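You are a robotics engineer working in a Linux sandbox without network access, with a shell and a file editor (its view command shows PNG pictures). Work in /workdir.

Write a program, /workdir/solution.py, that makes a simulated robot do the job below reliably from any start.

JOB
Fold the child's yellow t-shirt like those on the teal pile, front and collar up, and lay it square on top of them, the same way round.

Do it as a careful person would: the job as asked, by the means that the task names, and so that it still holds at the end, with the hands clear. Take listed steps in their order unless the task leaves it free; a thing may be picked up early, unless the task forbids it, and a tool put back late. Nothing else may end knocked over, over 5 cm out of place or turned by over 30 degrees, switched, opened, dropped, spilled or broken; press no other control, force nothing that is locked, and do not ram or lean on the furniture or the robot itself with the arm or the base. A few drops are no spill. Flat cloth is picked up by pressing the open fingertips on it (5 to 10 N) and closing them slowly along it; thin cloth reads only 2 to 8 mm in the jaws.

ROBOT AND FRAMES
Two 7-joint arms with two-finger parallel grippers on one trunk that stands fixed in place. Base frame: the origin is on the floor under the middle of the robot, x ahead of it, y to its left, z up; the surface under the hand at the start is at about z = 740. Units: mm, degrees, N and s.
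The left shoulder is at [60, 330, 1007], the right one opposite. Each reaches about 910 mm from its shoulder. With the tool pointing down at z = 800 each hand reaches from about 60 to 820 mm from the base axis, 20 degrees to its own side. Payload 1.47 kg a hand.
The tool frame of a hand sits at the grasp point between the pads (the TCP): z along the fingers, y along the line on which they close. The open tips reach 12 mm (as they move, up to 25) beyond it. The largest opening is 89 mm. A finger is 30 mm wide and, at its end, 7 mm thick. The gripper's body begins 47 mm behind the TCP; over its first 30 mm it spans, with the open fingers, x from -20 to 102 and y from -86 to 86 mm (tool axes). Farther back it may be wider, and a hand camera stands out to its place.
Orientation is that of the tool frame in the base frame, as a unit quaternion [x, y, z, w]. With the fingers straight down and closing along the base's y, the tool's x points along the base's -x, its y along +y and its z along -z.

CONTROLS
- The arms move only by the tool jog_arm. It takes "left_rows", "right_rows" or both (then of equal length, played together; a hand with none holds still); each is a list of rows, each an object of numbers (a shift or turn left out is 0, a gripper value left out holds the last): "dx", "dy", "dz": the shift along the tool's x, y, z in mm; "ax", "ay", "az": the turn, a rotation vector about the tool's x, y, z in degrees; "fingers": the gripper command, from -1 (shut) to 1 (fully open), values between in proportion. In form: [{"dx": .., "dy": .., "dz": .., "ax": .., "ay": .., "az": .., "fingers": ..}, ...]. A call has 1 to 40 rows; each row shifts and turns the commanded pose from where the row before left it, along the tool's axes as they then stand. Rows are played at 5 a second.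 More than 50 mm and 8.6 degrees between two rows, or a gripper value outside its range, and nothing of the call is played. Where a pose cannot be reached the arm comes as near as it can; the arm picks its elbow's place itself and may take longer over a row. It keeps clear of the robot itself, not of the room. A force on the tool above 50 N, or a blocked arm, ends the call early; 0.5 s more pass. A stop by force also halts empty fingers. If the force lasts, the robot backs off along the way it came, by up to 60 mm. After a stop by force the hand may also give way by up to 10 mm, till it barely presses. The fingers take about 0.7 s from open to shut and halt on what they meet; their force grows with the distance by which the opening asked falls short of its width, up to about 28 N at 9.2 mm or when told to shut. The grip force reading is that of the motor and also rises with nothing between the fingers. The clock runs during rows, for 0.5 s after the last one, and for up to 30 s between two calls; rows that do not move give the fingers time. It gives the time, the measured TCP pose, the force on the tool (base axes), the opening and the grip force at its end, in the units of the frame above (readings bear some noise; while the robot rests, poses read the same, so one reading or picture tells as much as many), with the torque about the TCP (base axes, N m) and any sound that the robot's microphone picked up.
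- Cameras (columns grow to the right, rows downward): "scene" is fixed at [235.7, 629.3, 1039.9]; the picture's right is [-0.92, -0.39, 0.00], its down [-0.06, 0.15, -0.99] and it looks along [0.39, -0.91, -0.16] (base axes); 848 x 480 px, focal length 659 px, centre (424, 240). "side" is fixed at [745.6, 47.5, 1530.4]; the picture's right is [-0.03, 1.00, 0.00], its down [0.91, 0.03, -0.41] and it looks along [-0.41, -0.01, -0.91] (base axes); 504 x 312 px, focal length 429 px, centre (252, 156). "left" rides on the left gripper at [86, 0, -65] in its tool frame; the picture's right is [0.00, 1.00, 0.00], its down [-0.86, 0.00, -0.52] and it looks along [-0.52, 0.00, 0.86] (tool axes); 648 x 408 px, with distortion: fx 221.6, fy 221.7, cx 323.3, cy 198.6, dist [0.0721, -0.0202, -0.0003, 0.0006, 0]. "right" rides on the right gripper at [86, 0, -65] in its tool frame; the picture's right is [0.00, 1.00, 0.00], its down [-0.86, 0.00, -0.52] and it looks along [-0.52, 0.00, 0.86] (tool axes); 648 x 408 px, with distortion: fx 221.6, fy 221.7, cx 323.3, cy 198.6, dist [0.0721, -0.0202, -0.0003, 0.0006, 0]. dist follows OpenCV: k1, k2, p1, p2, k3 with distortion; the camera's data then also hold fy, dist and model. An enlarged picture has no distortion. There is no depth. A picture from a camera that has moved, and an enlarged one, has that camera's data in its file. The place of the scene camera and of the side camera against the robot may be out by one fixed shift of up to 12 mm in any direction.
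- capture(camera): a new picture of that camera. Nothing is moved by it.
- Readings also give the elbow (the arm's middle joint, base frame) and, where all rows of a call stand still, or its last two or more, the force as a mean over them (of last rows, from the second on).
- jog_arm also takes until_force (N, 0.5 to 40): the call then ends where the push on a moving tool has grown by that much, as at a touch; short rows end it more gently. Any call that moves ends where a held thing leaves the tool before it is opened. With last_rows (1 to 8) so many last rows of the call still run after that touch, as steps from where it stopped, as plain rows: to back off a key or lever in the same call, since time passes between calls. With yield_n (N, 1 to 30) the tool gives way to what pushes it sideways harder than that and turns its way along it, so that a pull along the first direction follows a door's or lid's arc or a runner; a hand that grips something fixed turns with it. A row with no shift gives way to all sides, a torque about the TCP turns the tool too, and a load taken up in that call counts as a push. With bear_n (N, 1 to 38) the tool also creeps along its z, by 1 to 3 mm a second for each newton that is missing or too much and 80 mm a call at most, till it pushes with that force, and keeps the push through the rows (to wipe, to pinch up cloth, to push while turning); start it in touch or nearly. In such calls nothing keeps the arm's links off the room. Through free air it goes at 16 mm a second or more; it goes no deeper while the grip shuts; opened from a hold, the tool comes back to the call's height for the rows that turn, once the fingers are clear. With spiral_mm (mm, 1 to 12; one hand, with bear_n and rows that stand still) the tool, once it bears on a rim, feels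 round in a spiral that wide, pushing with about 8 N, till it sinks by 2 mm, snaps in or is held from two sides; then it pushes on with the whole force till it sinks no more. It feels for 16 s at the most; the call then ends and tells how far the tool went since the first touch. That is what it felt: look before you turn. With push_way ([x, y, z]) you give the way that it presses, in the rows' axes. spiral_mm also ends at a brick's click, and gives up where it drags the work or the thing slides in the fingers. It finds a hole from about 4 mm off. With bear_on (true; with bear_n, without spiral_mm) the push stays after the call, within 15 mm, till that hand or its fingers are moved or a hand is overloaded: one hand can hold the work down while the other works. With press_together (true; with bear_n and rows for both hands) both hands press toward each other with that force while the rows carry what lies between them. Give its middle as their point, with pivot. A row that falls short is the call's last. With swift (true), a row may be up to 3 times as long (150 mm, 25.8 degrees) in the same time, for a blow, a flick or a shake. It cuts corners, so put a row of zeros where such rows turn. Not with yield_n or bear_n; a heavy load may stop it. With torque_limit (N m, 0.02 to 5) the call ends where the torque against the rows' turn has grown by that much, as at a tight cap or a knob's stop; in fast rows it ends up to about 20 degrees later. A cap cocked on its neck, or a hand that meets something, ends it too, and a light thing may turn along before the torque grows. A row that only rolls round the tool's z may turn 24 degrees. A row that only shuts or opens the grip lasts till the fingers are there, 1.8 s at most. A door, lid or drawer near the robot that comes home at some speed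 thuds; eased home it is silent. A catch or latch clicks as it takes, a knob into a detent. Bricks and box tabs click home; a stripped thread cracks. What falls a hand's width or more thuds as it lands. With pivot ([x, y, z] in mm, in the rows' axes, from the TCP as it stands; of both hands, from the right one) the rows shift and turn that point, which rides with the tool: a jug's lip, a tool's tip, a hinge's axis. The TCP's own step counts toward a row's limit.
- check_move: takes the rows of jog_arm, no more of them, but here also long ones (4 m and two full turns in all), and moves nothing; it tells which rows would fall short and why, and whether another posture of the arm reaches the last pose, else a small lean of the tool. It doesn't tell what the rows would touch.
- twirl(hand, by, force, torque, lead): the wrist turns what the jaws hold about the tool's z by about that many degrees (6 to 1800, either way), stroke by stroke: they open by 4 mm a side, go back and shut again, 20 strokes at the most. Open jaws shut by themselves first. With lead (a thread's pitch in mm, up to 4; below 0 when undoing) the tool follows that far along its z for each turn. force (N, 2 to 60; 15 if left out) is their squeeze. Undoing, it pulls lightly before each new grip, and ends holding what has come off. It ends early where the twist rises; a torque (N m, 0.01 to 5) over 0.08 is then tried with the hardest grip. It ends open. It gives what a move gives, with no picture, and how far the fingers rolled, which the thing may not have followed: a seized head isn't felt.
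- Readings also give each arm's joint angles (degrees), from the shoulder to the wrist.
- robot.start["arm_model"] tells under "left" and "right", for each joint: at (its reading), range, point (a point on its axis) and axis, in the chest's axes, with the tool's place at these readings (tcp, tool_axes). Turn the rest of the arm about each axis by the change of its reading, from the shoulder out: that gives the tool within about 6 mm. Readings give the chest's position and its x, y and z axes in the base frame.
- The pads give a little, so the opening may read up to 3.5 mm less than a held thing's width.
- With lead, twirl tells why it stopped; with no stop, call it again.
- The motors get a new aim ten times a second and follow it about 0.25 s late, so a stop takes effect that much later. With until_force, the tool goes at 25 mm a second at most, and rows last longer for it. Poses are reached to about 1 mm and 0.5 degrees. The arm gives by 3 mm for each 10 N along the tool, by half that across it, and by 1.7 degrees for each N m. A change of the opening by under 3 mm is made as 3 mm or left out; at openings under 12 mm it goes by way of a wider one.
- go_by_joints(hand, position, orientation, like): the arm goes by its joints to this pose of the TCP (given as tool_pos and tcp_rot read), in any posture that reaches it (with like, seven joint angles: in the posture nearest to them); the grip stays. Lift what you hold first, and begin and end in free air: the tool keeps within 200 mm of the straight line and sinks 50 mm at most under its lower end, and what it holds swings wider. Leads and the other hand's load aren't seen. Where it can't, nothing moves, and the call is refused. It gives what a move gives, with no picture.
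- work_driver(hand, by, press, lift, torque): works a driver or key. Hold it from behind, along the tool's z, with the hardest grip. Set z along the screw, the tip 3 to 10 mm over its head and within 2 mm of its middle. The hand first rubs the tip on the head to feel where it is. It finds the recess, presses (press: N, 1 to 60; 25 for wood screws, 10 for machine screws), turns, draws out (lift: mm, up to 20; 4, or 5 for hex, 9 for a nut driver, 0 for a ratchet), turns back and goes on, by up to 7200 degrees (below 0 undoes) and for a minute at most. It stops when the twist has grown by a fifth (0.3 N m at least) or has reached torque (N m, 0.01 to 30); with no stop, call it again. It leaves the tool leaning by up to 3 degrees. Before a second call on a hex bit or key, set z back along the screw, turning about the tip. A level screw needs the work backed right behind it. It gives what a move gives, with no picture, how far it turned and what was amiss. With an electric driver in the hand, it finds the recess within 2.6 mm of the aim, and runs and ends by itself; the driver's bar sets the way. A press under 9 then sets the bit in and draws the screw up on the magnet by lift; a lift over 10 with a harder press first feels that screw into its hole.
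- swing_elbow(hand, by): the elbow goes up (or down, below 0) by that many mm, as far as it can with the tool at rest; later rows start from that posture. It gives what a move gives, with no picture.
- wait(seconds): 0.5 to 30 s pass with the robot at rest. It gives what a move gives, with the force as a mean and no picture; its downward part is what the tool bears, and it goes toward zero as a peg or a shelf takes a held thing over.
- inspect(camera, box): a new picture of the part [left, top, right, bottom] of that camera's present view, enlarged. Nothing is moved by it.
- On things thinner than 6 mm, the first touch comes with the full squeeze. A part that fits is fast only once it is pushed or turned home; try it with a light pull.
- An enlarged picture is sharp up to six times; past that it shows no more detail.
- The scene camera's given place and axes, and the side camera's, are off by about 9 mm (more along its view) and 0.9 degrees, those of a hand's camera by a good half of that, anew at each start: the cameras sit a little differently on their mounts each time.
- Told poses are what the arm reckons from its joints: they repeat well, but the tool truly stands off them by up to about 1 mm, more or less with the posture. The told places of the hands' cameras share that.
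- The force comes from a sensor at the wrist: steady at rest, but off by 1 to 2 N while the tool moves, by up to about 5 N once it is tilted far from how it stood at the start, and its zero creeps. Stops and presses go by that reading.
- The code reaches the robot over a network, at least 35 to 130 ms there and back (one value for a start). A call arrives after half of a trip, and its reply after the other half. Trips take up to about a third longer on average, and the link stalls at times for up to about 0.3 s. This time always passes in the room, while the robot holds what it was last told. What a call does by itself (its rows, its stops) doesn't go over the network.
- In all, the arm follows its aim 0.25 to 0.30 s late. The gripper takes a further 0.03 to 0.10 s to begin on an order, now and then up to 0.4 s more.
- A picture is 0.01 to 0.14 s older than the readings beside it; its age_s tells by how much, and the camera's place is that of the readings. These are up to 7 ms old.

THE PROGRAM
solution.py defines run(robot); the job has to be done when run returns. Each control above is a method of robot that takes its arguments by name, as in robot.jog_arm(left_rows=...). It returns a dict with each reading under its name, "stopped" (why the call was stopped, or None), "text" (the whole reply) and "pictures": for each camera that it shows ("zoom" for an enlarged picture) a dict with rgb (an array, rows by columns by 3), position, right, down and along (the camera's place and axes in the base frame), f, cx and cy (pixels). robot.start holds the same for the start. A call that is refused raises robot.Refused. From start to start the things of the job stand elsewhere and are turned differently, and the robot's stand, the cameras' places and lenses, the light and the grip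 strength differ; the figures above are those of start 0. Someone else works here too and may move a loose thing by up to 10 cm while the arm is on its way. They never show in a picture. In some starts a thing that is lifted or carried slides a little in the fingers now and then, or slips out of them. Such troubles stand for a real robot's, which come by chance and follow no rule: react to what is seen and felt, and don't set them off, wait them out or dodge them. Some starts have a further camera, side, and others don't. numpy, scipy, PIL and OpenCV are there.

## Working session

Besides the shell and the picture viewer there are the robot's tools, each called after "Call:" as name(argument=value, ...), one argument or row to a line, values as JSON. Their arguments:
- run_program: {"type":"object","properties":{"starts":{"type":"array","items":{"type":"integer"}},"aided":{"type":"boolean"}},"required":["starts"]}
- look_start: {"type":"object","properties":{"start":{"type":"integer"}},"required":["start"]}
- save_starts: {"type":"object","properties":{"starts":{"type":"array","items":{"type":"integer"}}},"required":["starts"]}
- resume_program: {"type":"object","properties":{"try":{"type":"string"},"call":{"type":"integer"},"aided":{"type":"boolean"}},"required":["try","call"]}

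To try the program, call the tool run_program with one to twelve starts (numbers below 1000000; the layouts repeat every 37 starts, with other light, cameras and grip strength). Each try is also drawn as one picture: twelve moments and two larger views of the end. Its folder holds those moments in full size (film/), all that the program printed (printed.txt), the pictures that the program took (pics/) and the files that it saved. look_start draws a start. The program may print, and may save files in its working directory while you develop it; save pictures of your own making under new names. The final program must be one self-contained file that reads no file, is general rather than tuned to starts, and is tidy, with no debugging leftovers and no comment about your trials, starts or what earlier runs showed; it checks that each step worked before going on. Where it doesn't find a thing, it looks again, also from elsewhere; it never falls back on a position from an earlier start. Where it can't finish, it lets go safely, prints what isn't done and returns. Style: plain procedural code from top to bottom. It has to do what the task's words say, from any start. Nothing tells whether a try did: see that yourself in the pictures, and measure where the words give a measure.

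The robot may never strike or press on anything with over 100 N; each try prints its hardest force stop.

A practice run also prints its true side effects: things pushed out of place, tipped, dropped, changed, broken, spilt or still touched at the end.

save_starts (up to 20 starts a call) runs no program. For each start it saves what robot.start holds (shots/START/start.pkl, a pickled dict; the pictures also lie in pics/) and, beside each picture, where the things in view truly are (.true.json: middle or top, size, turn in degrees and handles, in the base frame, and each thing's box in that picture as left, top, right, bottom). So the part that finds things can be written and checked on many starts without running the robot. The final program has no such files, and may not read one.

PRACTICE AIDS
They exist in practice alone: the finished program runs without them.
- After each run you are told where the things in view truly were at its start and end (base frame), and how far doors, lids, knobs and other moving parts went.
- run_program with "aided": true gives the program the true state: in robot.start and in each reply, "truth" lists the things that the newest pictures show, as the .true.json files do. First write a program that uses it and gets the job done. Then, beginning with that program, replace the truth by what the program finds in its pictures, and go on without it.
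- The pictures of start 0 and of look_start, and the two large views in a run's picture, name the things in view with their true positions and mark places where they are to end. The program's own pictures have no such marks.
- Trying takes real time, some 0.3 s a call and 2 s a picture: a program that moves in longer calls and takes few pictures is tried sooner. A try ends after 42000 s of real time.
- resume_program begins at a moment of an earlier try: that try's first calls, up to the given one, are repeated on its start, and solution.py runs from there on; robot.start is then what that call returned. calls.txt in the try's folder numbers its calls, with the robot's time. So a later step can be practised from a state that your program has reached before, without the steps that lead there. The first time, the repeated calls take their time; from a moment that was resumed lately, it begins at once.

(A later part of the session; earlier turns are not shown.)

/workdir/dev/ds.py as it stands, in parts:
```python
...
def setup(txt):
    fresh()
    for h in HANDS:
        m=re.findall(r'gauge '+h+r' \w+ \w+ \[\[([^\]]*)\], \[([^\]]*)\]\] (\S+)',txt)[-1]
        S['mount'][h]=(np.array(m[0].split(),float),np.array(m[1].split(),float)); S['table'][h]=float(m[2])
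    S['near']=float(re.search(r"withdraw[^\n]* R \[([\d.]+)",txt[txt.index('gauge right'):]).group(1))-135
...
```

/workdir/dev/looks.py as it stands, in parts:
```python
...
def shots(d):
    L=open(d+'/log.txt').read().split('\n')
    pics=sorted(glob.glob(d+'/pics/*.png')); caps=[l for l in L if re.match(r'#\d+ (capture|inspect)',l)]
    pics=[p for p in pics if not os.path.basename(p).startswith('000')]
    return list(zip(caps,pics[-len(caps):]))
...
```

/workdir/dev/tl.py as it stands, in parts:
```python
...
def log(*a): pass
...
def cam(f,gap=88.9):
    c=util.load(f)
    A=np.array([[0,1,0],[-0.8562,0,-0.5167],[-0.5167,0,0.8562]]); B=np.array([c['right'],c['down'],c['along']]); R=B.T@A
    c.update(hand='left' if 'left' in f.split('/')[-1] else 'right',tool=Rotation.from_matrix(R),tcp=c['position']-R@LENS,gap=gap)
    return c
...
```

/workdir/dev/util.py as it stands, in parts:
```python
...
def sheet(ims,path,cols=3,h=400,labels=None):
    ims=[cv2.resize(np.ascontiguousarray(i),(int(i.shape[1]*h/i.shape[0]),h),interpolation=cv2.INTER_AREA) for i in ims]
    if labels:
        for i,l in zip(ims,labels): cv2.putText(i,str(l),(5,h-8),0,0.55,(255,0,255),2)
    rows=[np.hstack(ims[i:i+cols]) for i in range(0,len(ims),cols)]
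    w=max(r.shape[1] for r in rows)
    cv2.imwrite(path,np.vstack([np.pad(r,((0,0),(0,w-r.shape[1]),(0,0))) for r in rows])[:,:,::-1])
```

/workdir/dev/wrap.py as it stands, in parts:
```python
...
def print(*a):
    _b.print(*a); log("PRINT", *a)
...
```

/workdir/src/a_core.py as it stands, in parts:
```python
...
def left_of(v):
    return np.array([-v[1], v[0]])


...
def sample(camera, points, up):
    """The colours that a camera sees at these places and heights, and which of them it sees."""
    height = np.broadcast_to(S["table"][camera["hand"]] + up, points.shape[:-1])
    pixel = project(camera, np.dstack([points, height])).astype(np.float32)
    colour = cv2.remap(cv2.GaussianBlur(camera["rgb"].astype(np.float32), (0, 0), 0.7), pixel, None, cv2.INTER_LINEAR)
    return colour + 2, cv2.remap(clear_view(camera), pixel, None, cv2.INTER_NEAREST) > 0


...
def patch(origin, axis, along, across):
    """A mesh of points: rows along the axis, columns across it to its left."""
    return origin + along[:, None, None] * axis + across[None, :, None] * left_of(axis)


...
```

```bash
cd /workdir && cat src/c_hands.py
```

```text
# ---------------------------------------------------------------- looking round

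def lookout(hand):
    return {"at": np.array([S["near"] + 135, S["line"] + SIDE[hand] * 150]), "up": 390.0,
            "yaw": 0.0, "lean": np.zeros(2), "gap": OPEN}


def withdraw(hands=HANDS):
    """Raise the empty hands to where their cameras overlook the work, and undo any twist in the arms."""
    ways = {}
    for hand in hands:
        pose, goal = S["pose"][hand], lookout(hand)
        ways[hand] = [within_reach(hand, pose["at"], max(pose["up"], 110), pose["lean"]),
                      dict(goal, yaw=pose["yaw"] - np.clip(pose["yaw"], -40, 40)), goal]
    arrived = move(ways)
    for hand in hands:
        inward = -SIDE[hand] * bearing(lookout(hand)["at"] - SHOULDER[hand])
        if not arrived or abs(reading(hand, "joint angles")[0] - inward) > 45:
            reset_posture(hand, lookout(hand))


def look():
    """Survey the table; if the shirt is not wholly in view, from further places as well."""
    withdraw()
    cameras = [shoot(hand) for hand in HANDS]
    view = survey(cameras)
    for shift in ([-50, 130], [150, 0]):
        if view is not None and not view["cut off"]:
            break
        move({hand: [{"at": lookout(hand)["at"] + np.array(shift) * [1, SIDE[hand]], "yaw": SIDE[hand] * 15}]
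              for hand in HANDS})
        cameras += [shoot(hand) for hand in HANDS]
        view = survey(cameras)
        withdraw()
    if view is None:
        raise Setback("the shirt is not in view")
    return view


def from_above(find, places):
    """What `find` makes of a picture from straight above it, looking over these places in turn."""
    for place in places:
        for _ in range(3):
            over = within_reach("right", place - [0, 50], 330, np.array([0.0, 20.0]))
            move({"right": [dict(over, yaw=-90, gap=OPEN)]})
            found = find(shoot("right"), place)
            if found is None:
                break
            if np.linalg.norm(found["middle"] - place) < 50:
                return found
            place = found["middle"]
    raise Setback("nothing like it is in view")


def find_pile():
    last = [S["pile"]["middle"]] if "pile" in S else []
    S["pile"] = from_above(pile_in, last + [np.array([S["near"] + 230, y]) for y in (-480, -250, -20)])
    return S["pile"]


def find_packet():
    """The folded shirt as seen from straight above."""
    seen = look()["outline"]
    return from_above(packet_in, [(seen.min(0) + seen.max(0)) / 2, S["pile"]["middle"]])


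def gauge(hand, view):
    """On a bare spot of the table, measure the hand's camera mount and the table's height."""
    room = ndimage.distance_transform_edt(view["wood"]) * CELL
    wanted = np.array([S["near"] + 120, view["outline"][:, 1].mean() + SIDE[hand] * 210])
    merit = np.minimum(room, 100) - 0.15 * np.linalg.norm(map_points() - wanted, axis=-1)
    spot = map_points()[np.unravel_index(merit.argmax(), merit.shape)]
    move({hand: [{"at": spot, "up": 170, "yaw": SIDE[hand] * 10}, {"up": 110}]})
    colour, seen = sample(shoot(hand), patch(spot, heading(10), np.arange(-25.0, 26), np.arange(-60.0, 61)), 0.0)
    mounted = touched = False
    if (shirt_score(hand, colour)[seen] < 0).mean() > 0.9:
        move({hand: [{"up": 18}]})
        mounted = measure_mount(hand)
        move({hand: [{"up": 14, "gap": 30, "rows": 3}]})
        touched = not move({hand: [{"up": -15}]}, step=3, until_force=4)
    if touched:
        S["table"][hand] += S["pose"][hand]["up"] + 0.3 * reading(hand, "wrist_force")[2]
        adopt_reading(hand)
    withdraw([hand])
    return mounted and touched


def prepare():
    """Bring the arms into a known posture, gauge both hands, measure the pile and choose where to work."""
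    for hand in HANDS:
        reset_posture(hand, lookout(hand))
    view = look()
    S["near"], left_edge = table_edges(view)
    for hand in HANDS:
        if not gauge(hand, view) and not gauge(hand, look()):
            print(f"The {hand} hand could not be gauged; going on with its nominal figures.")
    pile = find_pile()
    S["size"] = (pile["width"] + 8, pile["length"] + 7)
    S["line"] = max(min(0.0, left_edge - 250), pile["middle"][1] + 400)
    if pile["neck"] < 3:
        print("The collars on the pile do not seem to point away from the robot.")
    return True


# ---------------------------------------------------------------- handling cloth

def pinch(grips, gap, inset, height=10.0, gather=True, outlined=True):
    """Pinch up the cloth's edge; a hand that closes on nothing tries once more, a little farther in.

    A grip gives a point on the edge, the way inward, the wished yaw and perhaps a lean. Where the
    edge is outlined against the table, its place is checked from close by before it is taken.
    With `gather` the inner finger stands still, so that the cloth is not drawn outward.
    """
    ways, places, hover = {}, {}, height + 55
    for hand, grip in grips.items():
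        place = places[hand] = grip["edge"] + (gap / 2 + inset) * grip["inward"]
        yaw, lean = yaw_for(hand, grip["inward"], place, grip["yaw"]), grip.get("lean", np.zeros(2))
        crosses = len(grips) > 1 and SIDE[hand] * place[1] < -60
        before = (np.array([place[0], 0.0]), hover + 10) if crosses else (place, max(150, hover))
        ways[hand] = [{"yaw": yaw - np.clip(yaw - S["pose"][hand]["yaw"], -40, 40), "lean": np.zeros(2)},
                      dict(within_reach(hand, *before, lean), yaw=yaw, gap=gap), within_reach(hand, place, hover, lean)]
    for deeper in (0, 7):
        if not move(ways):
            raise Setback("the edge is out of reach")
        for hand, grip in grips.items():
            camera = shoot(hand)
            for outward, wanted in [(-grip["inward"], gap / 2 + inset + deeper)] * outlined + grip.get("beside", []):
                distance = edge_distance(camera, places[hand], outward)
                if distance is None or abs(distance - wanted) > 25 + deeper:
                    raise Setback("the edge is not where it was seen")
                places[hand] = places[hand] + (distance - wanted) * outward
            sideways = abs(unit(places[hand] - SHOULDER[hand]) @ grip["inward"]) < 0.75
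            low = within_reach(hand, places[hand], height, grip.get("lean", np.zeros(2)),
                               left_of(grip["inward"]) if sideways else None)
            ways[hand] = [dict(low, up=low["up"] + 10), low]
        if not move(ways):
            raise Setback("something is in the way of the fingers")
        if height > 40:
            move({hand: [{"up": 15}] for hand in grips}, step=5, until_force=5)
        sinking = 5 + int(max(S["pose"][hand]["up"] for hand in grips) / 4)
        move({hand: [{"rows": sinking}, {"at": places[hand] + gather * gap / 2 * grip["inward"], "gap": 0, "rows": 6},
                     {"rows": 2}] for hand, grip in grips.items()}, bear_n=7)
        for hand in grips:
            pose = S["pose"][hand]
            S["refuges"][hand] = [{"at": pose["at"], "up": pose["up"] + 5, "lean": pose["lean"]}]
        grips = {hand: grip for hand, grip in grips.items() if reading(hand, "gripper_width") < 1.0}
        if not grips:
            return
        ways = {hand: [dict(ways[hand][0], up=ways[hand][0]["up"] + 45), {"gap": gap, "rows": 3}] for hand in grips}
    raise Setback("the fingers closed on nothing")


def holds(hand):
    return S["pose"][hand]["gap"] < 1 and reading(hand, "gripper_width") > 0.3


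def carry(ways, **options):
    """Move with cloth in the hands, which has to stay there."""
    for hand, way in ways.items():
        if way[-1].get("up", np.inf) < 75:
            S["refuges"][hand].append(way[-1])
    arrived = move(ways, **options)
    stopped = S["read"]["stopped"] or ""
    if "held thing" in stopped or any(S["pose"][hand]["gap"] < 1 and not holds(hand) for hand in ways):
        raise Setback("the cloth slipped from the fingers")
    if not arrived and not (stopped and "until_force" in options):
        raise Setback("the way is blocked")


def let_go(onward, gap=34.0, sweep=0.0):
    """Open the fingers, drawing them a little onward, and lift them off the cloth."""
    ways = {}
    for hand, way in onward.items():
        pose = S["pose"][hand]
        up = pose["up"] + gap / 2 * np.sin(np.radians(abs(pose["lean"] @ way)))
        ways[hand] = [{"at": pose["at"] + 8 * way, "up": up, "gap": gap, "rows": 3}, {"at": pose["at"] + (12 + sweep) * way, "rows": 2},
                      within_reach(hand, pose["at"] + (16 + sweep) * way - 0.7 * pose["lean"] @ way * way, up + 40, pose["lean"])]
    move(ways, step=20)


def set_down():
    """Clear the empty hands away and lay what is still held where it came from or was to go, whichever is nearer."""
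    holding = [hand for hand in HANDS if holds(hand)]
    for hand in HANDS:
        if hand not in holding:
            if S["pose"][hand]["gap"] < 1:
                let_go({hand: np.zeros(2)})
            withdraw([hand])
    if holding:
        ways, ends = {}, {}
        for hand in holding:
            pose = S["pose"][hand]
            end = ends[hand] = min(S["refuges"][hand], key=lambda place: np.linalg.norm(place["at"] - pose["at"]))
            over = end["up"] + min(40, np.linalg.norm(end["at"] - pose["at"]))
            ways[hand] = [{"up": max(pose["up"], over)}, dict(end, up=over)]
        move(ways, step=25)
        move({hand: [{"up": ends[hand]["up"]}] for hand in holding}, step=5, until_force=5)
        let_go({hand: np.zeros(2) for hand in holding})
        withdraw(holding)


def see_through(step, tries, *arguments):
    """Repeat a step until it finds, on a fresh look, that its work is done."""
    S["setbacks"] = 0
    for _ in range(tries):
        try:
            if step(*arguments):
                return
            S["setbacks"] = 0
        except (Setback, S["robot"].Refused) as setback:
            print(f"Setback in {step.__name__}: {setback}.")
            S["setbacks"] += 1
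            set_down()
    raise Spoilt(f"{step.__name__} did not succeed")


def abreast(middle, half, angle, up, leans=None):
    """Waypoints with the left hand on that bearing from the middle and the right one opposite."""
    across = S["pose"]["left"]["at"] - S["pose"]["right"]["at"]
    turn = (angle - bearing(across) + 180) % 360 - 180
    return {hand: dict(within_reach(hand, middle + SIDE[hand] * half * heading(angle), up, leans[hand] if leans else np.zeros(2)),
                       yaw=S["pose"][hand]["yaw"] + turn) for hand in HANDS}


def in_turn(*stages):
    return {hand: [stage[hand] for stage in stages] for hand in HANDS}


def span():
    """The middle between the hands, half their distance and the left one's bearing from there."""
    left, right = S["pose"]["left"]["at"], S["pose"]["right"]["at"]
    return (left + right) / 2, np.linalg.norm(left - right) / 2, bearing(left - right)


# ---------------------------------------------------------------- spreading the shirt

def hang_by(ends):
    """Take the shirt by these two points, hang it up and stretch it between the hands."""
    inward = unit(ends[1] - ends[0])
    turn = (270 - bearing(-inward)) % 360 - 180
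    pinch({hand: {"edge": end, "inward": SIDE[hand] * inward, "yaw": SIDE[hand] * 180 - turn}
           for hand, end in zip(HANDS, ends)}, gap=30, inset=-8, height=16, gather=False)
    middle, half, angle = span()
    aloft = np.array([S["near"] + 200, S["line"]])
    carry(in_turn(abreast(middle, half, angle, 40), abreast(aloft, min(half, 190), 90, 440)))
    carry(in_turn(abreast(aloft, 270, 90, 440)), step=10, until_force=2.5)


def faces_robot():
    """Whether the hanging shirt turns its print to the robot; the cameras are on the other side."""
    middle, half, angle = span()
    carry(in_turn(abreast(middle, half - 8, angle, 440, {hand: -SIDE[hand] * 28 * heading(angle) for hand in HANDS})))
    down, across = np.meshgrid(np.arange(20.0, 170), np.arange(-60.0, 61), indexing="ij")
    chest = middle + across[..., None] * heading(angle)
    return max(lettering(*sample(shoot(hand), chest, 440 - down)) for hand in HANDS) < 0.125


def change_hands():
    """Put the hanging shirt down turned by a quarter, and take each of its ends with the other hand."""
    middle = np.array([S["near"] + 235, S["line"]])
    carry(in_turn(abreast(middle, 215, 45, 380), *[abreast(middle + [0, y], 205, 0, up) for y, up in ((80, 330), (-50, 40), (-60, 7))]))
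    let_go({hand: SIDE[hand] * heading(0) for hand in HANDS})
    points = outline(largest_blob(opened(look()["cloth"], 12)))
    ends = [points[np.argmax(way * points[:, 0] - 0.3 * np.abs(points[:, 1] - middle[1] + 60))] for way in (-1, 1)]
    hang_by(ends)


def spread(ends):
    """Stretch the shirt between these two points and draw it out over the table, on its front."""
    hang_by(sorted(ends, key=lambda point: -point[1]))
    if span()[1] > SLEEVE_REACH - 20 and not faces_robot():
        change_hands()
    half, end = span()[1] - 5, np.array([S["near"] + 40, S["line"]])
    path = ((400, 400), (410, 335), (230, 185), (28, 30), (0, 7))
    carry(in_turn(*[abreast(end + [x, 0], half, 90, up) for x, up in path]), step=40)
    S["tried"] = [S["pose"][hand]["at"] for hand in HANDS]
    let_go({hand: SIDE[hand] * heading(90) for hand in HANDS})


def unfold_collar(hem):
    """Raise the hem till the shoulders, which lie doubled over the back, fall open, and draw the shirt out flat."""
    corners = sorted(hem["corners"], key=lambda corner: -corner[1])
    across = unit(corners[0] - corners[1])
    pinch({hand: {"edge": corner - 18 * SIDE[hand] * across, "inward": hem["axis"], "yaw": SIDE[hand] * 180,
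                  "beside": [(SIDE[hand] * across, 18)]} for hand, corner in zip(HANDS, corners)}, gap=28, inset=-4)
    middle, half, angle = span()
    to_fold = (hem["length"] - 20) * hem["axis"]
    path = ((0.05, 60), (0.35, 217), (0.9, 310), (1.09, 310))
    carry(in_turn(*[abreast(middle + share * to_fold, half, angle, up) for share, up in path]), step=30)
    top, end = span()[0], np.array([max(S["near"] + 415, 655), S["line"]])
    path = ((0.25, 270), (0.55, 155), (0.85, 30), (1, 7))
    carry(in_turn(*[abreast(top + share * (end - top), half, 90, up) for share, up in path]), step=35)
    let_go({hand: heading(0) for hand in HANDS})


def fetch(view, goal):
    """Lift the shirt by its middle with one hand and put it down at the goal."""
    depth = ndimage.distance_transform_edt(view["cloth"])
    middle = map_points()[np.unravel_index(depth.argmax(), depth.shape)]
    hand = "left" if middle[1] > 60 else "right"
    pinch({hand: {"edge": middle - [0, 20], "inward": heading(90), "yaw": 0}},
          gap=40, inset=0, height=120, gather=False, outlined=False)
    goal = goal + [0, SIDE[hand] * 40]
    carry({hand: [within_reach(hand, place, up) for place, up in ((middle, 380), (goal, 330), (goal, 60))]}, step=30)
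    let_go({hand: np.zeros(2)}, gap=50)


def flatten():
    """One step toward the shirt lying flat on its front with its hem away from the robot."""
    view = look()
    hem, tried = find_hem(view), S.pop("tried", None)
    facing = hem is not None and hem["axis"][0] < -0.85 and not shows_front(view, hem)
    if facing and hem["length"] > SHIRT_LENGTH - 35:
        origin, axis, _ = S["frame"] = centre_line(view, hem)
        in_place = axis[0] < -0.98 and abs(origin[1] - S["line"]) < 70 and 400 < origin[0] - S["near"] < 520
        if in_place and rumple(view, origin, axis) < 1 + 0.25 * max(S["spreads"] - 1, 0):
            return True
    if S["setbacks"] >= 2:
        S["setbacks"] = 0
        fetch(view, np.array([S["near"] + 270, S["line"]]))
    elif facing and hem["length"] <= SHIRT_LENGTH - 35 and S["lifts"] < 2:
        unfold_collar(hem)
        S["lifts"] += 1
    else:
        spread(ends_to_take(view, hem, tried))
        S["spreads"], S["lifts"] = S["spreads"] + 1, 0
    return False
```

```bash
cd /workdir && cat src/d_fold.py; cat dev/wrap.py dev/v0.py dev/build.py
```

```text
# ---------------------------------------------------------------- folding

def arch(hand, point, inward, land, rise, lean, toward, clear=0.0, count=6):
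    """Waypoints that turn what the hand holds over the line through that point."""
    start = S["pose"][hand]["at"]
    radius = max((point - start) @ inward, 15)
    return [within_reach(hand, start + radius * (1 - np.cos(angle)) * inward,
                         (rise * radius + clear) * np.sin(angle) + land * min(1, angle + 0.3), lean, toward)
            for angle in np.linspace(0, np.pi, count + 1)[1:]]


def side_by_side(places, inward):
    """Grips for hands that work close together: cameras outward and wrists leaning apart."""
    places = sorted(places, key=lambda place: -place[1])
    across = left_of(inward) * np.sign(inward[0])
    return {hand: {"edge": place, "inward": inward, "yaw": SIDE[hand] * 270, "lean": -SIDE[hand] * 12 * across}
            for hand, place in zip(HANDS, places)}


def fold_side(side):
    """Fold onto the back whatever of that side, its sleeve or its hem's corner, lies beyond the fold's line.

    The hand of that side takes the sleeve. It waits halfway till the other arm, which reaches across
    to the hem's corner, is out of its way.
    """
    origin, axis, body = S["frame"]
    along, edges = profile(opened(look()["cloth"], 14), origin, axis)
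    if len(along) < SHIRT_LENGTH - 50:
        raise Spoilt("the shirt is bunched up")
    outward, reach, from_hem = side * left_of(axis), side * edges[side], along - along[0]
    if side == 1:
        line = side * np.median(edges[-side][40:230]) + (body + S["size"][0]) / 2 + 9
    else:
        line = side * np.median(edges[-side][130:360]) + S["size"][0] + 4
    sleeve = np.argmax(np.where(along > along[-1] - 190, reach + 0.1 * along, -np.inf))
    corner = np.argmax(reach > np.median(reach[(from_hem > 20) & (from_hem < 80)]) - 20) + 20
    own, other = HANDS if outward[1] > 0 else HANDS[::-1]
    leans = {own: -15 * axis, other: np.zeros(2)}
    grips = {hand: {"edge": origin + along[i] * axis + reach[i] * outward, "inward": -outward, "yaw": 0,
                    "lean": leans[hand]} for hand, i in ((own, sleeve), (other, corner)) if reach[i] > line + 14}
    if not grips:
        return True
    pinch(grips, gap=26, inset=SIDE_INSET)
    ways = {hand: arch(hand, origin + line * outward, -outward, 18, 0.7, leans[hand], axis,
                       clear=10 * (hand == other), count=5 if hand == other else 8) for hand in grips}
    if other in grips:
        carry({hand: way[:5] for hand, way in ways.items()}, step=25)
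        let_go({other: -outward})
        carry({other: [within_reach(other, np.array([S["near"] + 330, S["line"] + SIDE[other] * 230]), 150)]})
    if own in grips:
        carry({own: ways[own][5 * (other in grips):]}, step=35)
        let_go({own: -outward}, sweep=25)
    return False


def fold_in_half():
    """Lay the collar end of the strip over its hem end."""
    view = look()
    strip = box_of(view["cloth"])
    if strip["length"] < SHIRT_LENGTH - 60:
        return True
    if abs(strip["width"] + 7 - S["size"][0]) > 25 or strip["sticks out"] > 25 or strip["axis"][0] < 0.95:
        raise Spoilt("the sides are not folded straight")
    axis = -strip["axis"]
    hem = strip["middle"] - axis * strip["length"] / 2
    along, shoulders = np.arange(200.0, 500), []
    for side in (1, -1):
        start = hem + side * (strip["width"] / 2 - 20) * left_of(axis)
        inside = cut(view["cloth"], patch(start, axis, along, np.zeros(1)))[:, 0] > 0.5
        shoulders.append(start + (along * inside).max() * axis)
    grips = side_by_side(shoulders, -axis)
    pinch(grips, gap=36, inset=0, height=18)
    line = hem + (strip["length"] - S["size"][1] - 26) * axis
    carry({hand: arch(hand, line, -axis, 20, 0.55, grips[hand]["lean"], axis) for hand in HANDS}, step=25)
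    let_go({hand: -axis for hand in HANDS}, sweep=45)
    return False


# ---------------------------------------------------------------- the pile

def slide_pile(k, goal, loaded=False):
    """Push the pile's board along x (k = 0) or y (k = 1) to that place, with the sides of the right fingers."""
    if loaded:
        S["pile"]["middle"] = from_above(packet_in, [S["pile"]["middle"], S["home"]])["middle"]
    else:
        find_pile()
    middle = S["pile"]["middle"]
    distance, way = abs(goal - middle[k]), np.sign(goal - middle[k]) * np.eye(2)[k]
    under_shoulder = way[0] > 0 and middle[1] < SHOULDER["right"][1] + 130
    if distance < 20 or under_shoulder:
        return True
    S.setdefault("home", middle)
    start = middle - way * (BOARD[k] / 2 + 15)
    go({"left": [{"at": np.array([S["near"] + 100, 480])}]})
    go({"right": [{"up": 200}, {"at": start - 28 * way, "yaw": -(-bearing(way) % 360), "gap": 46, "lean": np.zeros(2)},
                  {"up": 110}]})
    go({"right": [{"up": 2}]}, step=5, until_force=6)
    go({"right": [{"at": start + distance * way}]}, step=18)
    S["pile"]["middle"] = middle + distance * way
    go({"right": [{"at": start + (distance - 20) * way, "up": 8}]})
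    go({"right": [{"up": 200}]})
    return False


def draw_onto_pile(packet):
    """Take the folded shirt by its fold and draw it over the pile's far edge until it lies on top.

    If it already lies partly on the pile, it is first lifted clear and lowered beyond that edge.
    """
    pile, axis = S["pile"], packet["axis"]
    fold = packet["middle"] - axis * packet["length"] / 2
    edge = pile["middle"] + pile["axis"] * pile["length"] / 2
    beside = (fold - edge) @ pile["axis"] > 30
    grips = side_by_side([fold + side * (packet["width"] / 2 - 26) * left_of(axis) for side in (1, -1)], axis)
    withdraw()
    pinch(grips, gap=32, inset=3, height=30 if beside else PILE_TOP + 50, outlined=beside)
    leans = {hand: grips[hand]["lean"] for hand in HANDS}
    middle, half, angle = span()
    if beside:
        stages, path = [abreast(middle - 12 * axis, half, angle, PILE_TOP + 5, leans)], [(25, 90)]
    else:
        stages, path = [abreast(middle + 70 * axis, half, angle, PILE_TOP + 190, leans)], [(75, 240), (35, 170)]
    end = 23 - pile["length"]
    path += [(-50, 135), (end + 75, 125), (end + 28, 78), (end + 6, 38), (end, 12)]
    stages += [abreast(edge + x * pile["axis"], half, bearing(pile["axis"]) + 90, PILE_TOP + up, leans) for x, up in path]
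    carry(in_turn(*stages), step=16)
    let_go({hand: -pile["axis"] for hand in HANDS}, gap=36)
    move({hand: [within_reach(hand, S["pose"][hand]["at"] + [0, SIDE[hand] * 40], 220, S["pose"][hand]["lean"])]
          for hand in HANDS})


def lay_on_pile(slack):
    """One step toward the folded shirt lying square on the pile, which is brought to where both hands reach it."""
    packet, pile = find_packet(), S["pile"]
    flaw = flaw_of(packet, 1.4 if "home" in S else slack)
    if flaw:
        raise Spoilt(flaw)
    fold = packet["middle"] - packet["axis"] * packet["length"] / 2
    if packet["loaded"]:
        pile["middle"] = pile_under(packet)
        turn = bearing(packet["axis"]) - bearing(pile["axis"])
        if np.abs(packet["middle"] - pile["middle"]).max() < 17 and abs(turn) < 7:
            return True
    apart = fold[0] - pile["middle"][0] > BOARD[0] / 2 or fold[1] - pile["middle"][1] > BOARD[1]
    if apart and abs(fold[1] - find_pile()["middle"][1]) > 50:
        front = fold[0] - 28 - BOARD[0] / 2
        if front < S["near"] + 55:
            raise Spoilt("there is no room for the pile in front of it")
        if front < S["pile"]["middle"][0]:
            see_through(slide_pile, 4, 0, front)
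        see_through(slide_pile, 4, 1, fold[1])
    else:
        draw_onto_pile(packet)
    return False


def clear_pile():
    """Take the shirt off the pile and out of the way of its board."""
    fetch(look(), np.array([S["near"] + 490, S["line"]]))
    return look()["outline"][:, 0].min() > S["pile"]["middle"][0] + BOARD[0] / 2


def put_pile_back(loaded):
    if "home" in S:
        if not loaded:
            see_through(clear_pile, 4)
        for k in (0, 1):
            see_through(slide_pile, 4, k, S["home"][k], loaded)
        del S["home"]


# ---------------------------------------------------------------- the job

def fold_and_stack(slack):
    """One go at the whole job; tells whether the shirt then lies on the pile."""
    S.update(spreads=0, lifts=0)
    try:
        see_through(flatten, 14)
        see_through(fold_side, 4, 1)
        see_through(fold_side, 4, -1)
        see_through(fold_in_half, 4)
        see_through(lay_on_pile, 6, slack)
    except Spoilt as reason:
        print(f"The shirt has to be spread again: {reason}.")
        return False
    return True


def run(robot):
    S.update(robot=robot, read=dict(robot.start), table={}, mount={}, pose={}, colours={}, refuges={},
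             near=240.0, line=0.0)
    for hand in HANDS:
        S["table"][hand], S["mount"][hand], S["pose"][hand] = 740.0, (np.zeros(3), np.zeros(3)), lookout(hand)
        adopt_reading(hand)
    stacked = False
    try:
        see_through(prepare, 3)
        for slack in (1.0, 1.2, 1.4, 1.4):
            stacked = fold_and_stack(slack)
            put_pile_back(stacked)
            if stacked:
                break
    except Spoilt as reason:
        print(f"Giving up: {reason}.")
    set_down()
    print("The shirt lies folded on the pile." if stacked else "Not done: the shirt does not lie folded on the pile.")
    if "home" in S:
        print("Not done: the pile is not back in its place.")


# ---- dev
import time as _time, builtins as _b, inspect as _i, traceback as _tb
SIDE_INSET=3; LIMIT=900; INJECT=[]; _count={}
def _f(x):
    if isinstance(x, dict): return "{" + ", ".join(f"{k}: {_f(v)}" for k, v in x.items() if k not in ("cloth","camera","corners")) + "}"
    if isinstance(x, (list, tuple)): return "[" + ", ".join(_f(v) for v in x) + "]"
    if isinstance(x, np.ndarray) and x.ndim: return "[" + " ".join(_f(float(v)) for v in x.ravel()) + "]"
    if isinstance(x, (float, np.floating, np.ndarray)): return f"{float(x):.3f}" if abs(x) < 1.01 else f"{float(x):.1f}"
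    return str(x)
def log(*a):
    with open("log.txt", "a") as f: _b.print(*[_f(x) for x in a], file=f)
def print(*a):
    _b.print(*a); log("PRINT", *a)
class _Over(BaseException): pass
_call = call
_n = [0]
def _who():
    return [f.function for f in _i.stack(0)[2:12] if f.function not in ("move", "<listcomp>", "<dictcomp>", "<genexpr>", "carry", "go", "_w", "see_through")][:2]
def call(name, **arguments):
    who = _who()
    try:
        r = _call(name, **arguments)
    except S["robot"].Refused as e:
        log("REFUSED", name, e)
        raise
    _n[0] += 1
    R = S["read"]
    if name in ("capture", "inspect"):
        log(f"#{_n[0]} {name} {arguments['camera']} {who} gap", R.get(arguments['camera'] + "_gripper_width"))
    else:
        log(f"#{_n[0]} t={R['clock']} {name} {who}", *[f"{h[0].upper()} {R[h + '_tool_pos']} w{R[h + '_gripper_width']} F{R[h + '_wrist_force']}" for h in HANDS if h + "_rows" in arguments or arguments.get("hand") == h], r.get("stopped") or "")
        for l in r["text"].split("\n"):
            if "out of reach" in l or "short by" in l or "clear of" in l or "sound" in l: log("   !!", l[:240])
    t = r.get("truth")
    if t and name == "capture" and arguments["camera"] == "right":
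        for x in (t["things"] if isinstance(t, dict) else t):
            if "yellow" in x["name"]: log("   TRUE", x["centre"], x.get("own_corners"), x.get("neck"), x.get("lies_open"), x.get("top_z"))
            elif "from_above" in who: log("   TRUE", x["name"][:11], x["centre"], x["yaw"])
    if R["clock"] > LIMIT: raise _Over
    return r
def _spy(name, after=None, before=None):
    f = globals()[name]
    def _w(*a, **k):
        if before: before(*a, **k)
        r = f(*a, **k)
        if after: after(r, *a, **k)
        return r
    _w.__name__ = name
    globals()[name] = _w
for _k in ("find_hem", "rumple", "centre_line", "pile_in", "packet_in", "flaw_of", "pile_under", "edge_distance", "faces_robot", "ends_to_take", "shows_front"):
    _spy(_k, lambda r, *a, _k=_k, **k: log("=", _k, r))
_spy("box_of", lambda r, *a: log("= strip", r) if _who()[-1:] == ["fold_in_half"] or "fold_in_half" in [f.function for f in _i.stack(0)[:4]] else None)
_spy("gauge", lambda r, hand, view: log("gauge", hand, r, r, S["mount"][hand], S["table"][hand]))
_spy("prepare", lambda r: log("= near", S["near"], S["line"], S["size"]))
for _k in ("spread", "change_hands", "unfold_collar", "fetch", "draw_onto_pile", "set_down"):
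    _spy(_k, before=lambda *a, _k=_k, **k: log("STEP", _k))
_spy("pinch", before=lambda grips, **k: log("STEP pinch", _who()[-1:], list(grips)))
_spy("put_pile_back", before=lambda loaded: call("capture", camera="scene"))
_carry = carry
def carry(ways, **options):
    """INJECT: (step, which carry of it, waypoints done first, hands that lose the cloth)"""
    step = _i.stack(0)[1].function
    _count[step] = _count.get(step, 0) + 1
    for s, k, n, hands in INJECT:
        if s == step and k == _count[step]:
            for hand, way in ways.items():
                if way[-1].get("up", np.inf) < 75: S["refuges"][hand].append(way[-1])
            move({h: w[:n] for h, w in ways.items()}, **options)
            log("INJECT", s, k, n, hands)
            move({h: [{"gap": 22, "rows": 2}, {"rows": 3}, {"up": S["pose"][h]["up"] + 30}, {"gap": 0, "rows": 4}] for h in hands})
            raise Setback("injected slip")
    return _carry(ways, **options)
_run = run
def run(robot):
    key = round(robot.start["left_tool_pos"][0] + robot.start["right_tool_pos"][1], 1)
    globals().update(VARIANTS.get(STARTS.get(key), {}))
    log("start", STARTS.get(key), VARIANTS.get(STARTS.get(key)))
    t0 = _time.time()
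    try: _run(robot)
    except _Over: print("OVER")
    except Exception: log("CRASH", _tb.format_exc()); raise
    log("wall", _time.time() - t0)


import sys,glob,pickle
src=''.join(open(f).read() for f in sorted(glob.glob('/workdir/src/*.py')))
if len(sys.argv)>1:
    st={}
    for f in glob.glob('/workdir/shots/*/start.pkl'):
        s=pickle.load(open(f,'rb')); st[round(s['left_tool_pos'][0]+s['right_tool_pos'][1],1)]=int(f.split('/')[-2])
    src+=open('/workdir/dev/wrap.py').read()+f'STARTS={st}\nVARIANTS={{}}\n'+open(sys.argv[1]).read()
open('/workdir/solution.py','w').write(src)
compile(src,'s','exec')
```

```bash
cd /workdir && cat dev/sv.py dev/tline.py dev/ds.py dev/f2.py dev/ed.py dev/util.py; ls runs | tail -30; ls runs/015_start41
```

```text
# usage: sv.py run steps(comma) [starts] -> top views with the outline, one row per try
import sys;sys.path.insert(0,'/workdir/dev')
from ds import *
E=os.environ.get
def topview(v,near,x=(-20,520),y=(-270,270),res=1.0,up=6,k=1):
    P=np.stack(np.meshgrid(np.arange(near+x[1],near+x[0],-res),np.arange(y[1],y[0],-res),indexing='ij'),-1)
    im=sample(v['cameras'][k],P,up)[0].clip(0,255).astype(np.uint8)
    px=lambda p:(int((y[1]-p[1])/res),int((near+x[1]-p[0])/res))
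    for p in v['outline'][::2]: cv2.circle(im,px(p),0,(0,0,255),-1)
    return im,px
if __name__=='__main__':
    run,steps=sys.argv[1],sys.argv[2].split(','); ims=[];labs=[]
    for n,V,st in load([run]):
        if sys.argv[3:] and n.split('/')[1] not in sys.argv[3:]: continue
        S.update(st)
        for s,c,v,t in V:
            if s in steps or steps==['all']:
                im,px=topview(v,st['near'],eval(E('X','(-20,520)')),eval(E('Y','(-270,270)')))
                if t:
                    for p in t[1]+[t[2]]: cv2.circle(im,px(p),3,(255,0,0),-1)
                ims.append(im);labs.append(n+' '+c)
    util.sheet(ims,'/workdir/view/a.png',int(E('N',4)),int(E('H',380)),labs)
import sys,re,glob
run=sys.argv[1]
ds=[f'/workdir/runs/{run}_start{s}' for s in sys.argv[2:]] or sorted(glob.glob(f'/workdir/runs/{run}_start*'),key=lambda d:int(d.split('start')[1]))
for d in ds:
    out=[]
    for l in open(d+'/log.txt'):
        l=l.strip()
        if l.startswith('STEP pinch'):
            if 'fold_side' in l or l.count("left")+l.count("right")==2 and False: out.append('side')
        elif l.startswith('STEP'): out.append({'spread':'SPR','unfold_collar':'LIFT','change_hands':'CH','draw_onto_pile':'DRAW'}.get(l[5:],l[5:]))
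        elif l.startswith('= find_hem'):
            m=re.search(r'axis: \[(\S+).*length: ([\d.]+)',l); out.append('hem(%.0f%s)'%(float(m.group(2)),'' if float(m.group(1))<-.85 else ' turned') if m else '-')
        elif l.startswith('= rumple'): out.append('r'+l.split()[-1][:4])
        elif l.startswith('= shows_front True'): out.append('FRONT')
        elif l.startswith('= strip') or l.startswith('= packet_in {'):
            m=re.search(r'length: ([\d.]+), width: ([\d.]+), sticks out: (\S+),',l); s='%s%.0fx%.0f'%('p' if 'packet' in l else 's',float(m.group(1)),float(m.group(2)))+('L' if 'loaded: True' in l else '')
            out.append(s)
        elif l.startswith(('PRINT','INJECT','CRASH','REFUSED')): out.append('<'+l.replace('PRINT ','').replace('The shirt has to be spread again','AGAIN').replace('Setback in ','')[:70]+'>')
        elif "jog_arm ['pinch'" in l and ' w0.0 ' in l: out.append('miss')
        elif "jog_arm ['pinch', 'fold_side']" in l and re.search(r' w\d\.\d ',l): out.append('side'+''.join(re.findall(r' ([LR]) \[',l)))
        elif 'held thing' in l: out.append('SLIP')
        elif 'over 50' in l or 'above 50' in l: out.append('FORCE')
    t=re.findall(r' t=([\d.]+)',open(d+'/log.txt').read())[-1]
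    print(d.split('start')[1]+':',' '.join(out),'t='+t)
# views(run_dir) -> [(last step, call no, view, truth)] rebuilt from the logged pictures
import sys,re,glob,os,pickle;sys.path.insert(0,'/workdir/dev')
from tl import *
import looks
STEPS=('spread','change_hands','unfold_collar','fold_side','fold_in_half','lay_on_pile')
def setup(txt):
    fresh()
    for h in HANDS:
        m=re.findall(r'gauge '+h+r' \w+ \w+ \[\[([^\]]*)\], \[([^\]]*)\]\] (\S+)',txt)[-1]
        S['mount'][h]=(np.array(m[0].split(),float),np.array(m[1].split(),float)); S['table'][h]=float(m[2])
    S['near']=float(re.search(r"withdraw[^\n]* R \[([\d.]+)",txt[txt.index('gauge right'):]).group(1))-135
def views(d):
    txt=open(d+'/log.txt').read(); setup(txt); F={l.split()[0]:f for l,f in looks.shots(d)}
    out=[]; step=None; k=0; L=txt.split('\n')
    for i,l in enumerate(L):
        if 'let_go' in l:
            s=[x for x in STEPS if f"'{x}'" in l]; s=s[0] if s else 'setback'
            step=s
        if "capture right ['shoot', 'look']" in l:
            cams=[cam(F[L[i-1].split()[0]]),cam(F[l.split()[0]])]
            v=survey(cams)
            if step and v:
                if step=='fold_side': k+=1
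                elif step in('spread','unfold_collar'): k=0
                t=eval('['+re.sub(r'\] ','], ',re.sub(r' \S+ \S+$','',L[i+1].split('TRUE ')[1]))+']') if 'TRUE' in L[i+1] else None
                out.append((step+(str(k) if step=='fold_side' else ''),l.split()[0],v,t))
            step=None
    return out
def load(runs):
    out=[]
    for r in runs:
        for d in sorted(glob.glob(f'/workdir/runs/{r}_start*'),key=lambda d:int(d.split('start')[1])):
            p='/workdir/cache/'+d.split('/')[-1]+'.pkl'
            if not os.path.exists(p):
                V=views(d); pickle.dump((V,{k:S[k] for k in('table','mount','colours','near')}),open(p,'wb'))
            yield (d.split('/')[-1].replace('_start','/'),)+pickle.load(open(p,'rb'))
import sys;sys.path.insert(0,'/workdir/dev')
from ds import *
np.set_printoptions(precision=0,suppress=True,linewidth=200)
def yb(c,up):
    colour,seen=sample(c,map_points(),up)
    raw=(shirt_score(c['hand'],colour)>0)&seen
    return ndimage.binary_fill_holes(largest_blob(closed(opened(raw,3),12))),raw,colour
ims=[];labs=[]
for n,V,st in load(sys.argv[1:]):
    S.update(st); d='/workdir/runs/'+n.replace('/','_start'); L=looks.shots(d); txt=open(d+'/log.txt').read()
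    A=[(l,f) for l,f in L if 'view_from_above' in l]; P=[(l,f) for l,f in L if 'view_of_pile' in l]
    if len(P)<3: continue
    pile=box_of(teal_blob(cam(P[1][1]),44)); pile['axis']*=np.sign(pile['axis'][0])
    print(n,re.findall(r'pile \{middle[^\n]*axis: (\[\S+)[^\n]*\} (.*)',txt))
    for (l,f),up in ((A[0],16),(P[2],66)):
        c=cam(f); m,raw,col=yb(c,up); b=box_of(m); a=b['axis']*np.sign(b['axis'][0])
        o=outline(m)-b['middle']; u,w=o@a,o@left_of(a)
        hole=opened(m&~raw,3); pts=map_points()[hole]-b['middle']
        t=txt[txt.index(l):].split('\n')[1]; neck=eval(re.findall(r'\]\] (\[[^\]]*\])',t)[0])
        print('   L %.0f W %.0f ang %.1f out %.0f fill %.2f print n %d off %.0f along %.0f neck %.0f %.0f dip %.0f'%(b['length'],b['width'],bearing(a),np.abs(w).max()-b['width']/2,m.sum()*4/b['length']/b['width'],len(pts),np.median(pts@left_of(a)),np.median(pts@a),(neck[:2]-b['middle'])@left_of(a),(neck[:2]-b['middle'])@a,neck_dip(m,b,a)), ('vs pile',b['middle']-pile['middle'],round(bearing(a)-bearing(pile['axis']),1),round(pile['length']),round(pile['width']),t.split()[-1]) if up>20 else '')
        G=patch(b['middle'],np.array([1.,0]),np.arange(150.,-150,-1),np.arange(130.,-130,-1)); im=sample(c,G,up)[0].clip(0,255).astype(np.uint8)
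        for p in outline(m)[::2]: cv2.circle(im,(int(130-(p[1]-b['middle'][1])),int(150-(p[0]-b['middle'][0]))),0,(0,0,255),-1)
        ims.append(im);labs.append(n)
util.sheet(ims,'/workdir/view/a.png',6,300,labs)
import re
def sub(f,a,b,n=1):
    p='/workdir/src/'+f if '/' not in f else f; s=open(p).read()
    assert s.count(a)>=1,(f,a)
    assert n!=1 or s.count(a)==1,('many',a)
    open(p,'w').write(s.replace(a,b))
def fn(f,name,new):
    p='/workdir/src/'+f; s=open(p).read()
    m=re.search(r'^def '+name+r'\(.*?(?=^\S|\Z)',s[s.index('def '+name+'('):].replace('def '+name+'(','def '+name+'(',1),re.S|re.M) 
    a=s.index('def '+name+'('); b=a+4
    m=re.search(r'^(def |class |# ---)',s[b:],re.M)
    b=b+m.start() if m else len(s)
    new=new.strip('\n')
    open(p,'w').write(s[:a]+(new+('\n\n\n' if m else '\n') if new else '')+s[b:])
import json,glob,os,numpy as np,cv2
def load(path):
    path=path[:-4] if path.endswith('.png') else path
    c=json.load(open(path+'.json'))
    c={k:(np.array(v,float) if isinstance(v,list) else v) for k,v in c.items()}
    c['rgb']=cv2.imread(path+'.png')[:,:,::-1].copy()
    return c
def project(c,P):
    d=np.asarray(P,float)-c['position']
    z=d@c['along']; x=d@c['right']/z; y=d@c['down']/z
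    if c.get('dist') is not None:
        k1,k2,p1,p2,k3=c['dist']; r2=x*x+y*y; s=1+k1*r2+k2*r2*r2+k3*r2**3
        x,y=x*s+2*p1*x*y+p2*(r2+2*x*x), y*s+p1*(r2+2*y*y)+2*p2*x*y
    return np.stack([c['cx']+c['f']*x,c['cy']+c.get('fy',c['f'])*y],-1)
def ortho(c,x0,x1,y0,y1,z=745,res=1.0):
    # picture rows = -x (far at top), cols = -y
    xs=np.arange(x1,x0,-res); ys=np.arange(y1,y0,-res)
    X,Y=np.meshgrid(xs,ys,indexing='ij')
    uv=project(c,np.stack([X,Y,np.full_like(X,z)],-1)).astype(np.float32)
    return cv2.remap(c['rgb'],uv[...,0],uv[...,1],cv2.INTER_LINEAR)
def grid(im,x1,y1,res=1.0,step=50):
    im=im.copy()
    for x in range(-1000,1200,step):
        r=int((x1-x)/res)
        if 0<=r<im.shape[0]:
            cv2.line(im,(0,r),(8,r),(255,0,0),1); cv2.putText(im,str(x),(9,r+4),0,0.35,(255,0,0),1)
            for y in range(-1000,1200,step):
                cv2.circle(im,(int((y1-y)/res),r),1,(0,0,255),-1)
    for y in range(-1000,1200,step):
        r=int((y1-y)/res)
        if 0<=r<im.shape[1]:
            cv2.line(im,(r,0),(r,8),(255,0,0),1); cv2.putText(im,str(y),(r-10,18),0,0.35,(255,0,0),1)
    return im
def sheet(ims,path,cols=3,h=400,labels=None):
    ims=[cv2.resize(np.ascontiguousarray(i),(int(i.shape[1]*h/i.shape[0]),h),interpolation=cv2.INTER_AREA) for i in ims]
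    if labels:
        for i,l in zip(ims,labels): cv2.putText(i,str(l),(5,h-8),0,0.55,(255,0,255),2)
    rows=[np.hstack(ims[i:i+cols]) for i in range(0,len(ims),cols)]
    w=max(r.shape[1] for r in rows)
    cv2.imwrite(path,np.vstack([np.pad(r,((0,0),(0,w-r.shape[1]),(0,0))) for r in rows])[:,:,::-1])
013_start23
013_start25
013_start3
013_start30
013_start7
013_start9
014_start0
014_start1
014_start13
014_start2
014_start20
014_start21
014_start23
014_start25
014_start3
014_start30
014_start7
014_start9
015_start40
015_start41
015_start42
015_start43
015_start44
015_start45
015_start46
015_start47
015_start48
015_start49
015_start50
015_start51
calls.txt
film
film.png
log.txt
pics
printed.txt
solution.py
```

```bash
cd /workdir && for s in 41 43; do echo == $s; grep -n "packet_in\|flaw_of\|strip\|centre_line\|PRINT" runs/015_start$s/log.txt | cut -c1-260; done
```

```text
== 41
94:= centre_line [[684.3 -20.7], [-1.000 -0.014], 315.0]
137:= strip {middle: [480.3 -28.1], axis: [1.000 -0.019], length: 434.0, width: 177.0, sticks out: 2.2, filled: 0.976, neck: 5.3}
152:= strip {middle: [639.0 -33.9], axis: [0.999 0.037], length: 239.0, width: 191.0, sticks out: 4.1, filled: 0.929, neck: 17.2}
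158:= packet_in {middle: [630.7 -37.2], axis: [0.999 0.048], length: 229.0, width: 189.0, sticks out: 5.6, filled: 0.942, neck: 6.9, loaded: False, print: [600.0 -24.0]}
159:= flaw_of its collar is not in the middle
160:PRINT The shirt has to be spread again: its collar is not in the middle.
210:PRINT Setback in flatten: the edge is not where it was seen.
512:PRINT OVER
== 43
93:= centre_line [[672.8 -1.8], [-1.000 -0.022], 319.0]
136:= strip {middle: [466.9 -14.9], axis: [1.000 0.019], length: 429.1, width: 175.0, sticks out: 2.8, filled: 0.973, neck: 1.8}
151:= strip {middle: [624.1 -11.9], axis: [0.999 0.049], length: 228.0, width: 181.0, sticks out: 5.4, filled: 0.940, neck: 17.8}
157:= packet_in {middle: [615.5 -12.6], axis: [0.998 0.062], length: 225.0, width: 176.0, sticks out: 7.2, filled: 0.954, neck: 11.3, loaded: False, print: [580.0 4.0]}
158:= flaw_of its collar is not in the middle
159:PRINT The shirt has to be spread again: its collar is not in the middle.
369:= centre_line [[668.0 -4.9], [-1.000 -0.022], 317.0]
412:= strip {middle: [476.0 -19.5], axis: [1.000 0.005], length: 410.0, width: 175.0, sticks out: 3.4, filled: 0.965, neck: 3.1}
428:= strip {middle: [658.7 -17.2], axis: [0.998 0.068], length: 243.0, width: 179.0, sticks out: 7.6, filled: 0.906, neck: 28.4}
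434:= packet_in {middle: [642.4 -16.8], axis: [0.996 0.090], length: 229.0, width: 178.0, sticks out: 8.3, filled: 0.941, neck: 15.8, loaded: False, print: [626.0 -6.0]}
435:= flaw_of None
468:= packet_in {middle: [642.1 -16.5], axis: [0.996 0.090], length: 230.0, width: 177.0, sticks out: 9.0, filled: 0.950, neck: 15.8, loaded: False, print: [626.0 -4.0]}
469:= flaw_of None
```

```bash
cd /workdir && cat dev/tl.py dev/looks.py; cat > dev/f5.py <<'EOF'
# close packet views: f5.py RUN [starts]
import sys;sys.path.insert(0,'/workdir/dev')
from ds import *
np.set_printoptions(precision=0,suppress=True,linewidth=200)
ims=[];labs=[]
run=sys.argv[1]
ds=[f'/workdir/runs/{run}_start{s}' for s in sys.argv[2:]] or sorted(glob.glob(f'/workdir/runs/{run}_start*'),key=lambda d:int(d.split('start')[1]))
ALL=os.environ.get('ALL')
for d in ds:
    txt=open(d+'/log.txt').read(); setup(txt); L=txt.split('\n'); F={l.split()[0]:f for l,f in looks.shots(d)}
    last=None; items=[]
    for i,l in enumerate(L):
        if ' capture right' in l: last=l.split()[0]; li=i
        if l.startswith('= packet_in {'):
            items.append((last,l,[x for x in L[li:i] if 'TRUE' in x]))
    if not ALL: items=items[:1]+[x for x in items[1:] if 'loaded: True' in x[1]][:1]
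    for last,l,tr in items:
        c=cam(F[last]); loaded='loaded: True' in l
        mid=np.array(re.search(r'middle: \[([^\]]*)\]',l).group(1).split(),float)
        ax=np.array(re.search(r'axis: \[([^\]]*)\]',l).group(1).split(),float)
        Ln=float(re.search(r'length: ([\d.]+)',l).group(1)); W=float(re.search(r'width: ([\d.]+)',l).group(1))
        G=patch(mid,np.array([1.,0]),np.arange(150.,-150,-1),np.arange(130.,-130,-1)); im=sample(c,G,16+48*loaded)[0].clip(0,255).astype(np.uint8)
        px=lambda p:(int(130-(p[1]-mid[1])),int(150-(p[0]-mid[0])))
        box=[mid+a*Ln/2*ax+b*W/2*left_of(ax) for a,b in((1,1),(1,-1),(-1,-1),(-1,1))]
        cv2.polylines(im,[np.array([px(p) for p in box])],True,(0,0,255),1)
        m=re.search(r'print: \[([^\]]*)\]',l)
        if m: cv2.circle(im,px(np.array(m.group(1).split(),float)),3,(0,0,0),-1)
        for t in tr:
            if t.split()[1].startswith('['):
                nk=re.findall(r'\]\] (\[[^\]]*\])',t)
                if nk:
                    nk=np.array(eval(nk[0]))[:2]; cv2.circle(im,px(nk),3,(255,0,0),-1)
                    print(d.split('start')[1],last,'LxW',Ln,W,'neck across',round((nk-mid)@left_of(ax)),'along',round((nk-mid)@ax),'print across',m and round((np.array(m.group(1).split(),float)-mid)@left_of(ax)))
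        ims.append(im);labs.append(d.split('start')[1]+' '+last)
util.sheet(ims,'/workdir/view/a.png',6,300,labs)
EOF
rm -f view/*.png; python dev/f5.py 015
```

```text
import sys;sys.path.insert(0,'/workdir/dev')
import util,glob,numpy as np,cv2,re
from scipy.spatial.transform import Rotation
src="".join(open("/workdir/src/"+f).read() for f in ("a_core.py","b_see.py"))
def log(*a): pass
exec(src)
def fresh(): S.update(table=dict(left=740.,right=740.),colours={},mount={},read={})
def cam(f,gap=88.9):
    c=util.load(f)
    A=np.array([[0,1,0],[-0.8562,0,-0.5167],[-0.5167,0,0.8562]]); B=np.array([c['right'],c['down'],c['along']]); R=B.T@A
    c.update(hand='left' if 'left' in f.split('/')[-1] else 'right',tool=Rotation.from_matrix(R),tcp=c['position']-R@LENS,gap=gap)
    return c
def draw(view,extra=None,k=0,x=(130,900),y=(-330,450),scale=1):
    col=np.zeros(view['views'][0][0].shape,np.float32)
    for c,s in view['views'][::-1]: col[s]=c[s]
    im=col.clip(0,255).astype(np.uint8)
    im[view['letters']]=(255,0,255); im[view['motif']]=(0,255,255)
    im=cv2.resize(im,None,fx=scale,fy=scale,interpolation=cv2.INTER_CUBIC)
    def px(p): return tuple((((np.array(p)-[MAP_X[0],MAP_Y[0]])/CELL+0.5)*scale)[::-1].astype(int).tolist())
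    for p in view['outline']: im[px(p)[::-1]]=(0,0,255)
    for p in extra or []: cv2.circle(im,px(p),3,(255,0,0),-1)
    a,b=px((x[0],y[0])),px((x[1],y[1]))
    return im[a[1]:b[1],a[0]:b[0]][::-1,::-1]
# usage: looks.py run [starts...]  -> one row per try: top views of every look that differs, and the last pile view
import sys,re,glob,os;sys.path.insert(0,'/workdir/dev')
import util,numpy as np,cv2
def shots(d):
    L=open(d+'/log.txt').read().split('\n')
    pics=sorted(glob.glob(d+'/pics/*.png')); caps=[l for l in L if re.match(r'#\d+ (capture|inspect)',l)]
    pics=[p for p in pics if not os.path.basename(p).startswith('000')]
    return list(zip(caps,pics[-len(caps):]))
def top(f,res=2.0,x=(200,860),y=(-290,290),z=746):
    return util.ortho(util.load(f),x[0],x[1],y[0],y[1],z,res)
if __name__=='__main__':
    run=sys.argv[1]; N=int(os.environ.get('N',7)); skip=int(os.environ.get('SKIP',1)); H=int(os.environ.get('H',220))
    ds=[f'/workdir/runs/{run}_start{s}' for s in sys.argv[2:]] or sorted(glob.glob(f'/workdir/runs/{run}_start*'),key=lambda d:int(d.split('start')[1]))
    ims=[];labs=[]
    for d in ds:
        last=None; row=[]; L=shots(d); txt=open(d+'/log.txt').read()
        x0=float(re.search(r"withdraw[^\n]* R \[([\d.]+)",txt[txt.index('gauge right'):]).group(1))-135-30
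        for l,f in L:
            if "capture right ['shoot', 'look']" in l:
                im=top(f,x=(x0,x0+560),y=(-280,280)); g=im.astype(np.float32)+1; y=(g[...,1]-g[...,2])/g[...,1]
                m=cv2.blur((y>np.percentile(y[:,90:],25)+0.17).astype(np.float32),(5,5))[:,:250]
                if last is None or np.abs(m-last).mean()>0.012: row.append((im,d.split('start')[1]+':'+l.split()[0]))
                last=m
        row=row[skip:]
        P=[f for l,f in L if 'view_of_pile' in l]
        if len(P)>2:
            c=util.load(P[-1]); p=c['position']+c['along']*100; p=[p[0]+30,p[1]-35]
            row.append((util.ortho(c,p[0]-160,p[0]+160,p[1]-160,p[1]+160,795,1.1),'end'))
        row=row[-N:] if len(row)>N else row
        row+=[(np.zeros((10,10,3),np.uint8),'')]*(N-len(row))
        ims+=[r[0] for r in row]; labs+=[r[1] for r in row]
    util.sheet(ims,'/workdir/view/a.png',N,H,labs)
```

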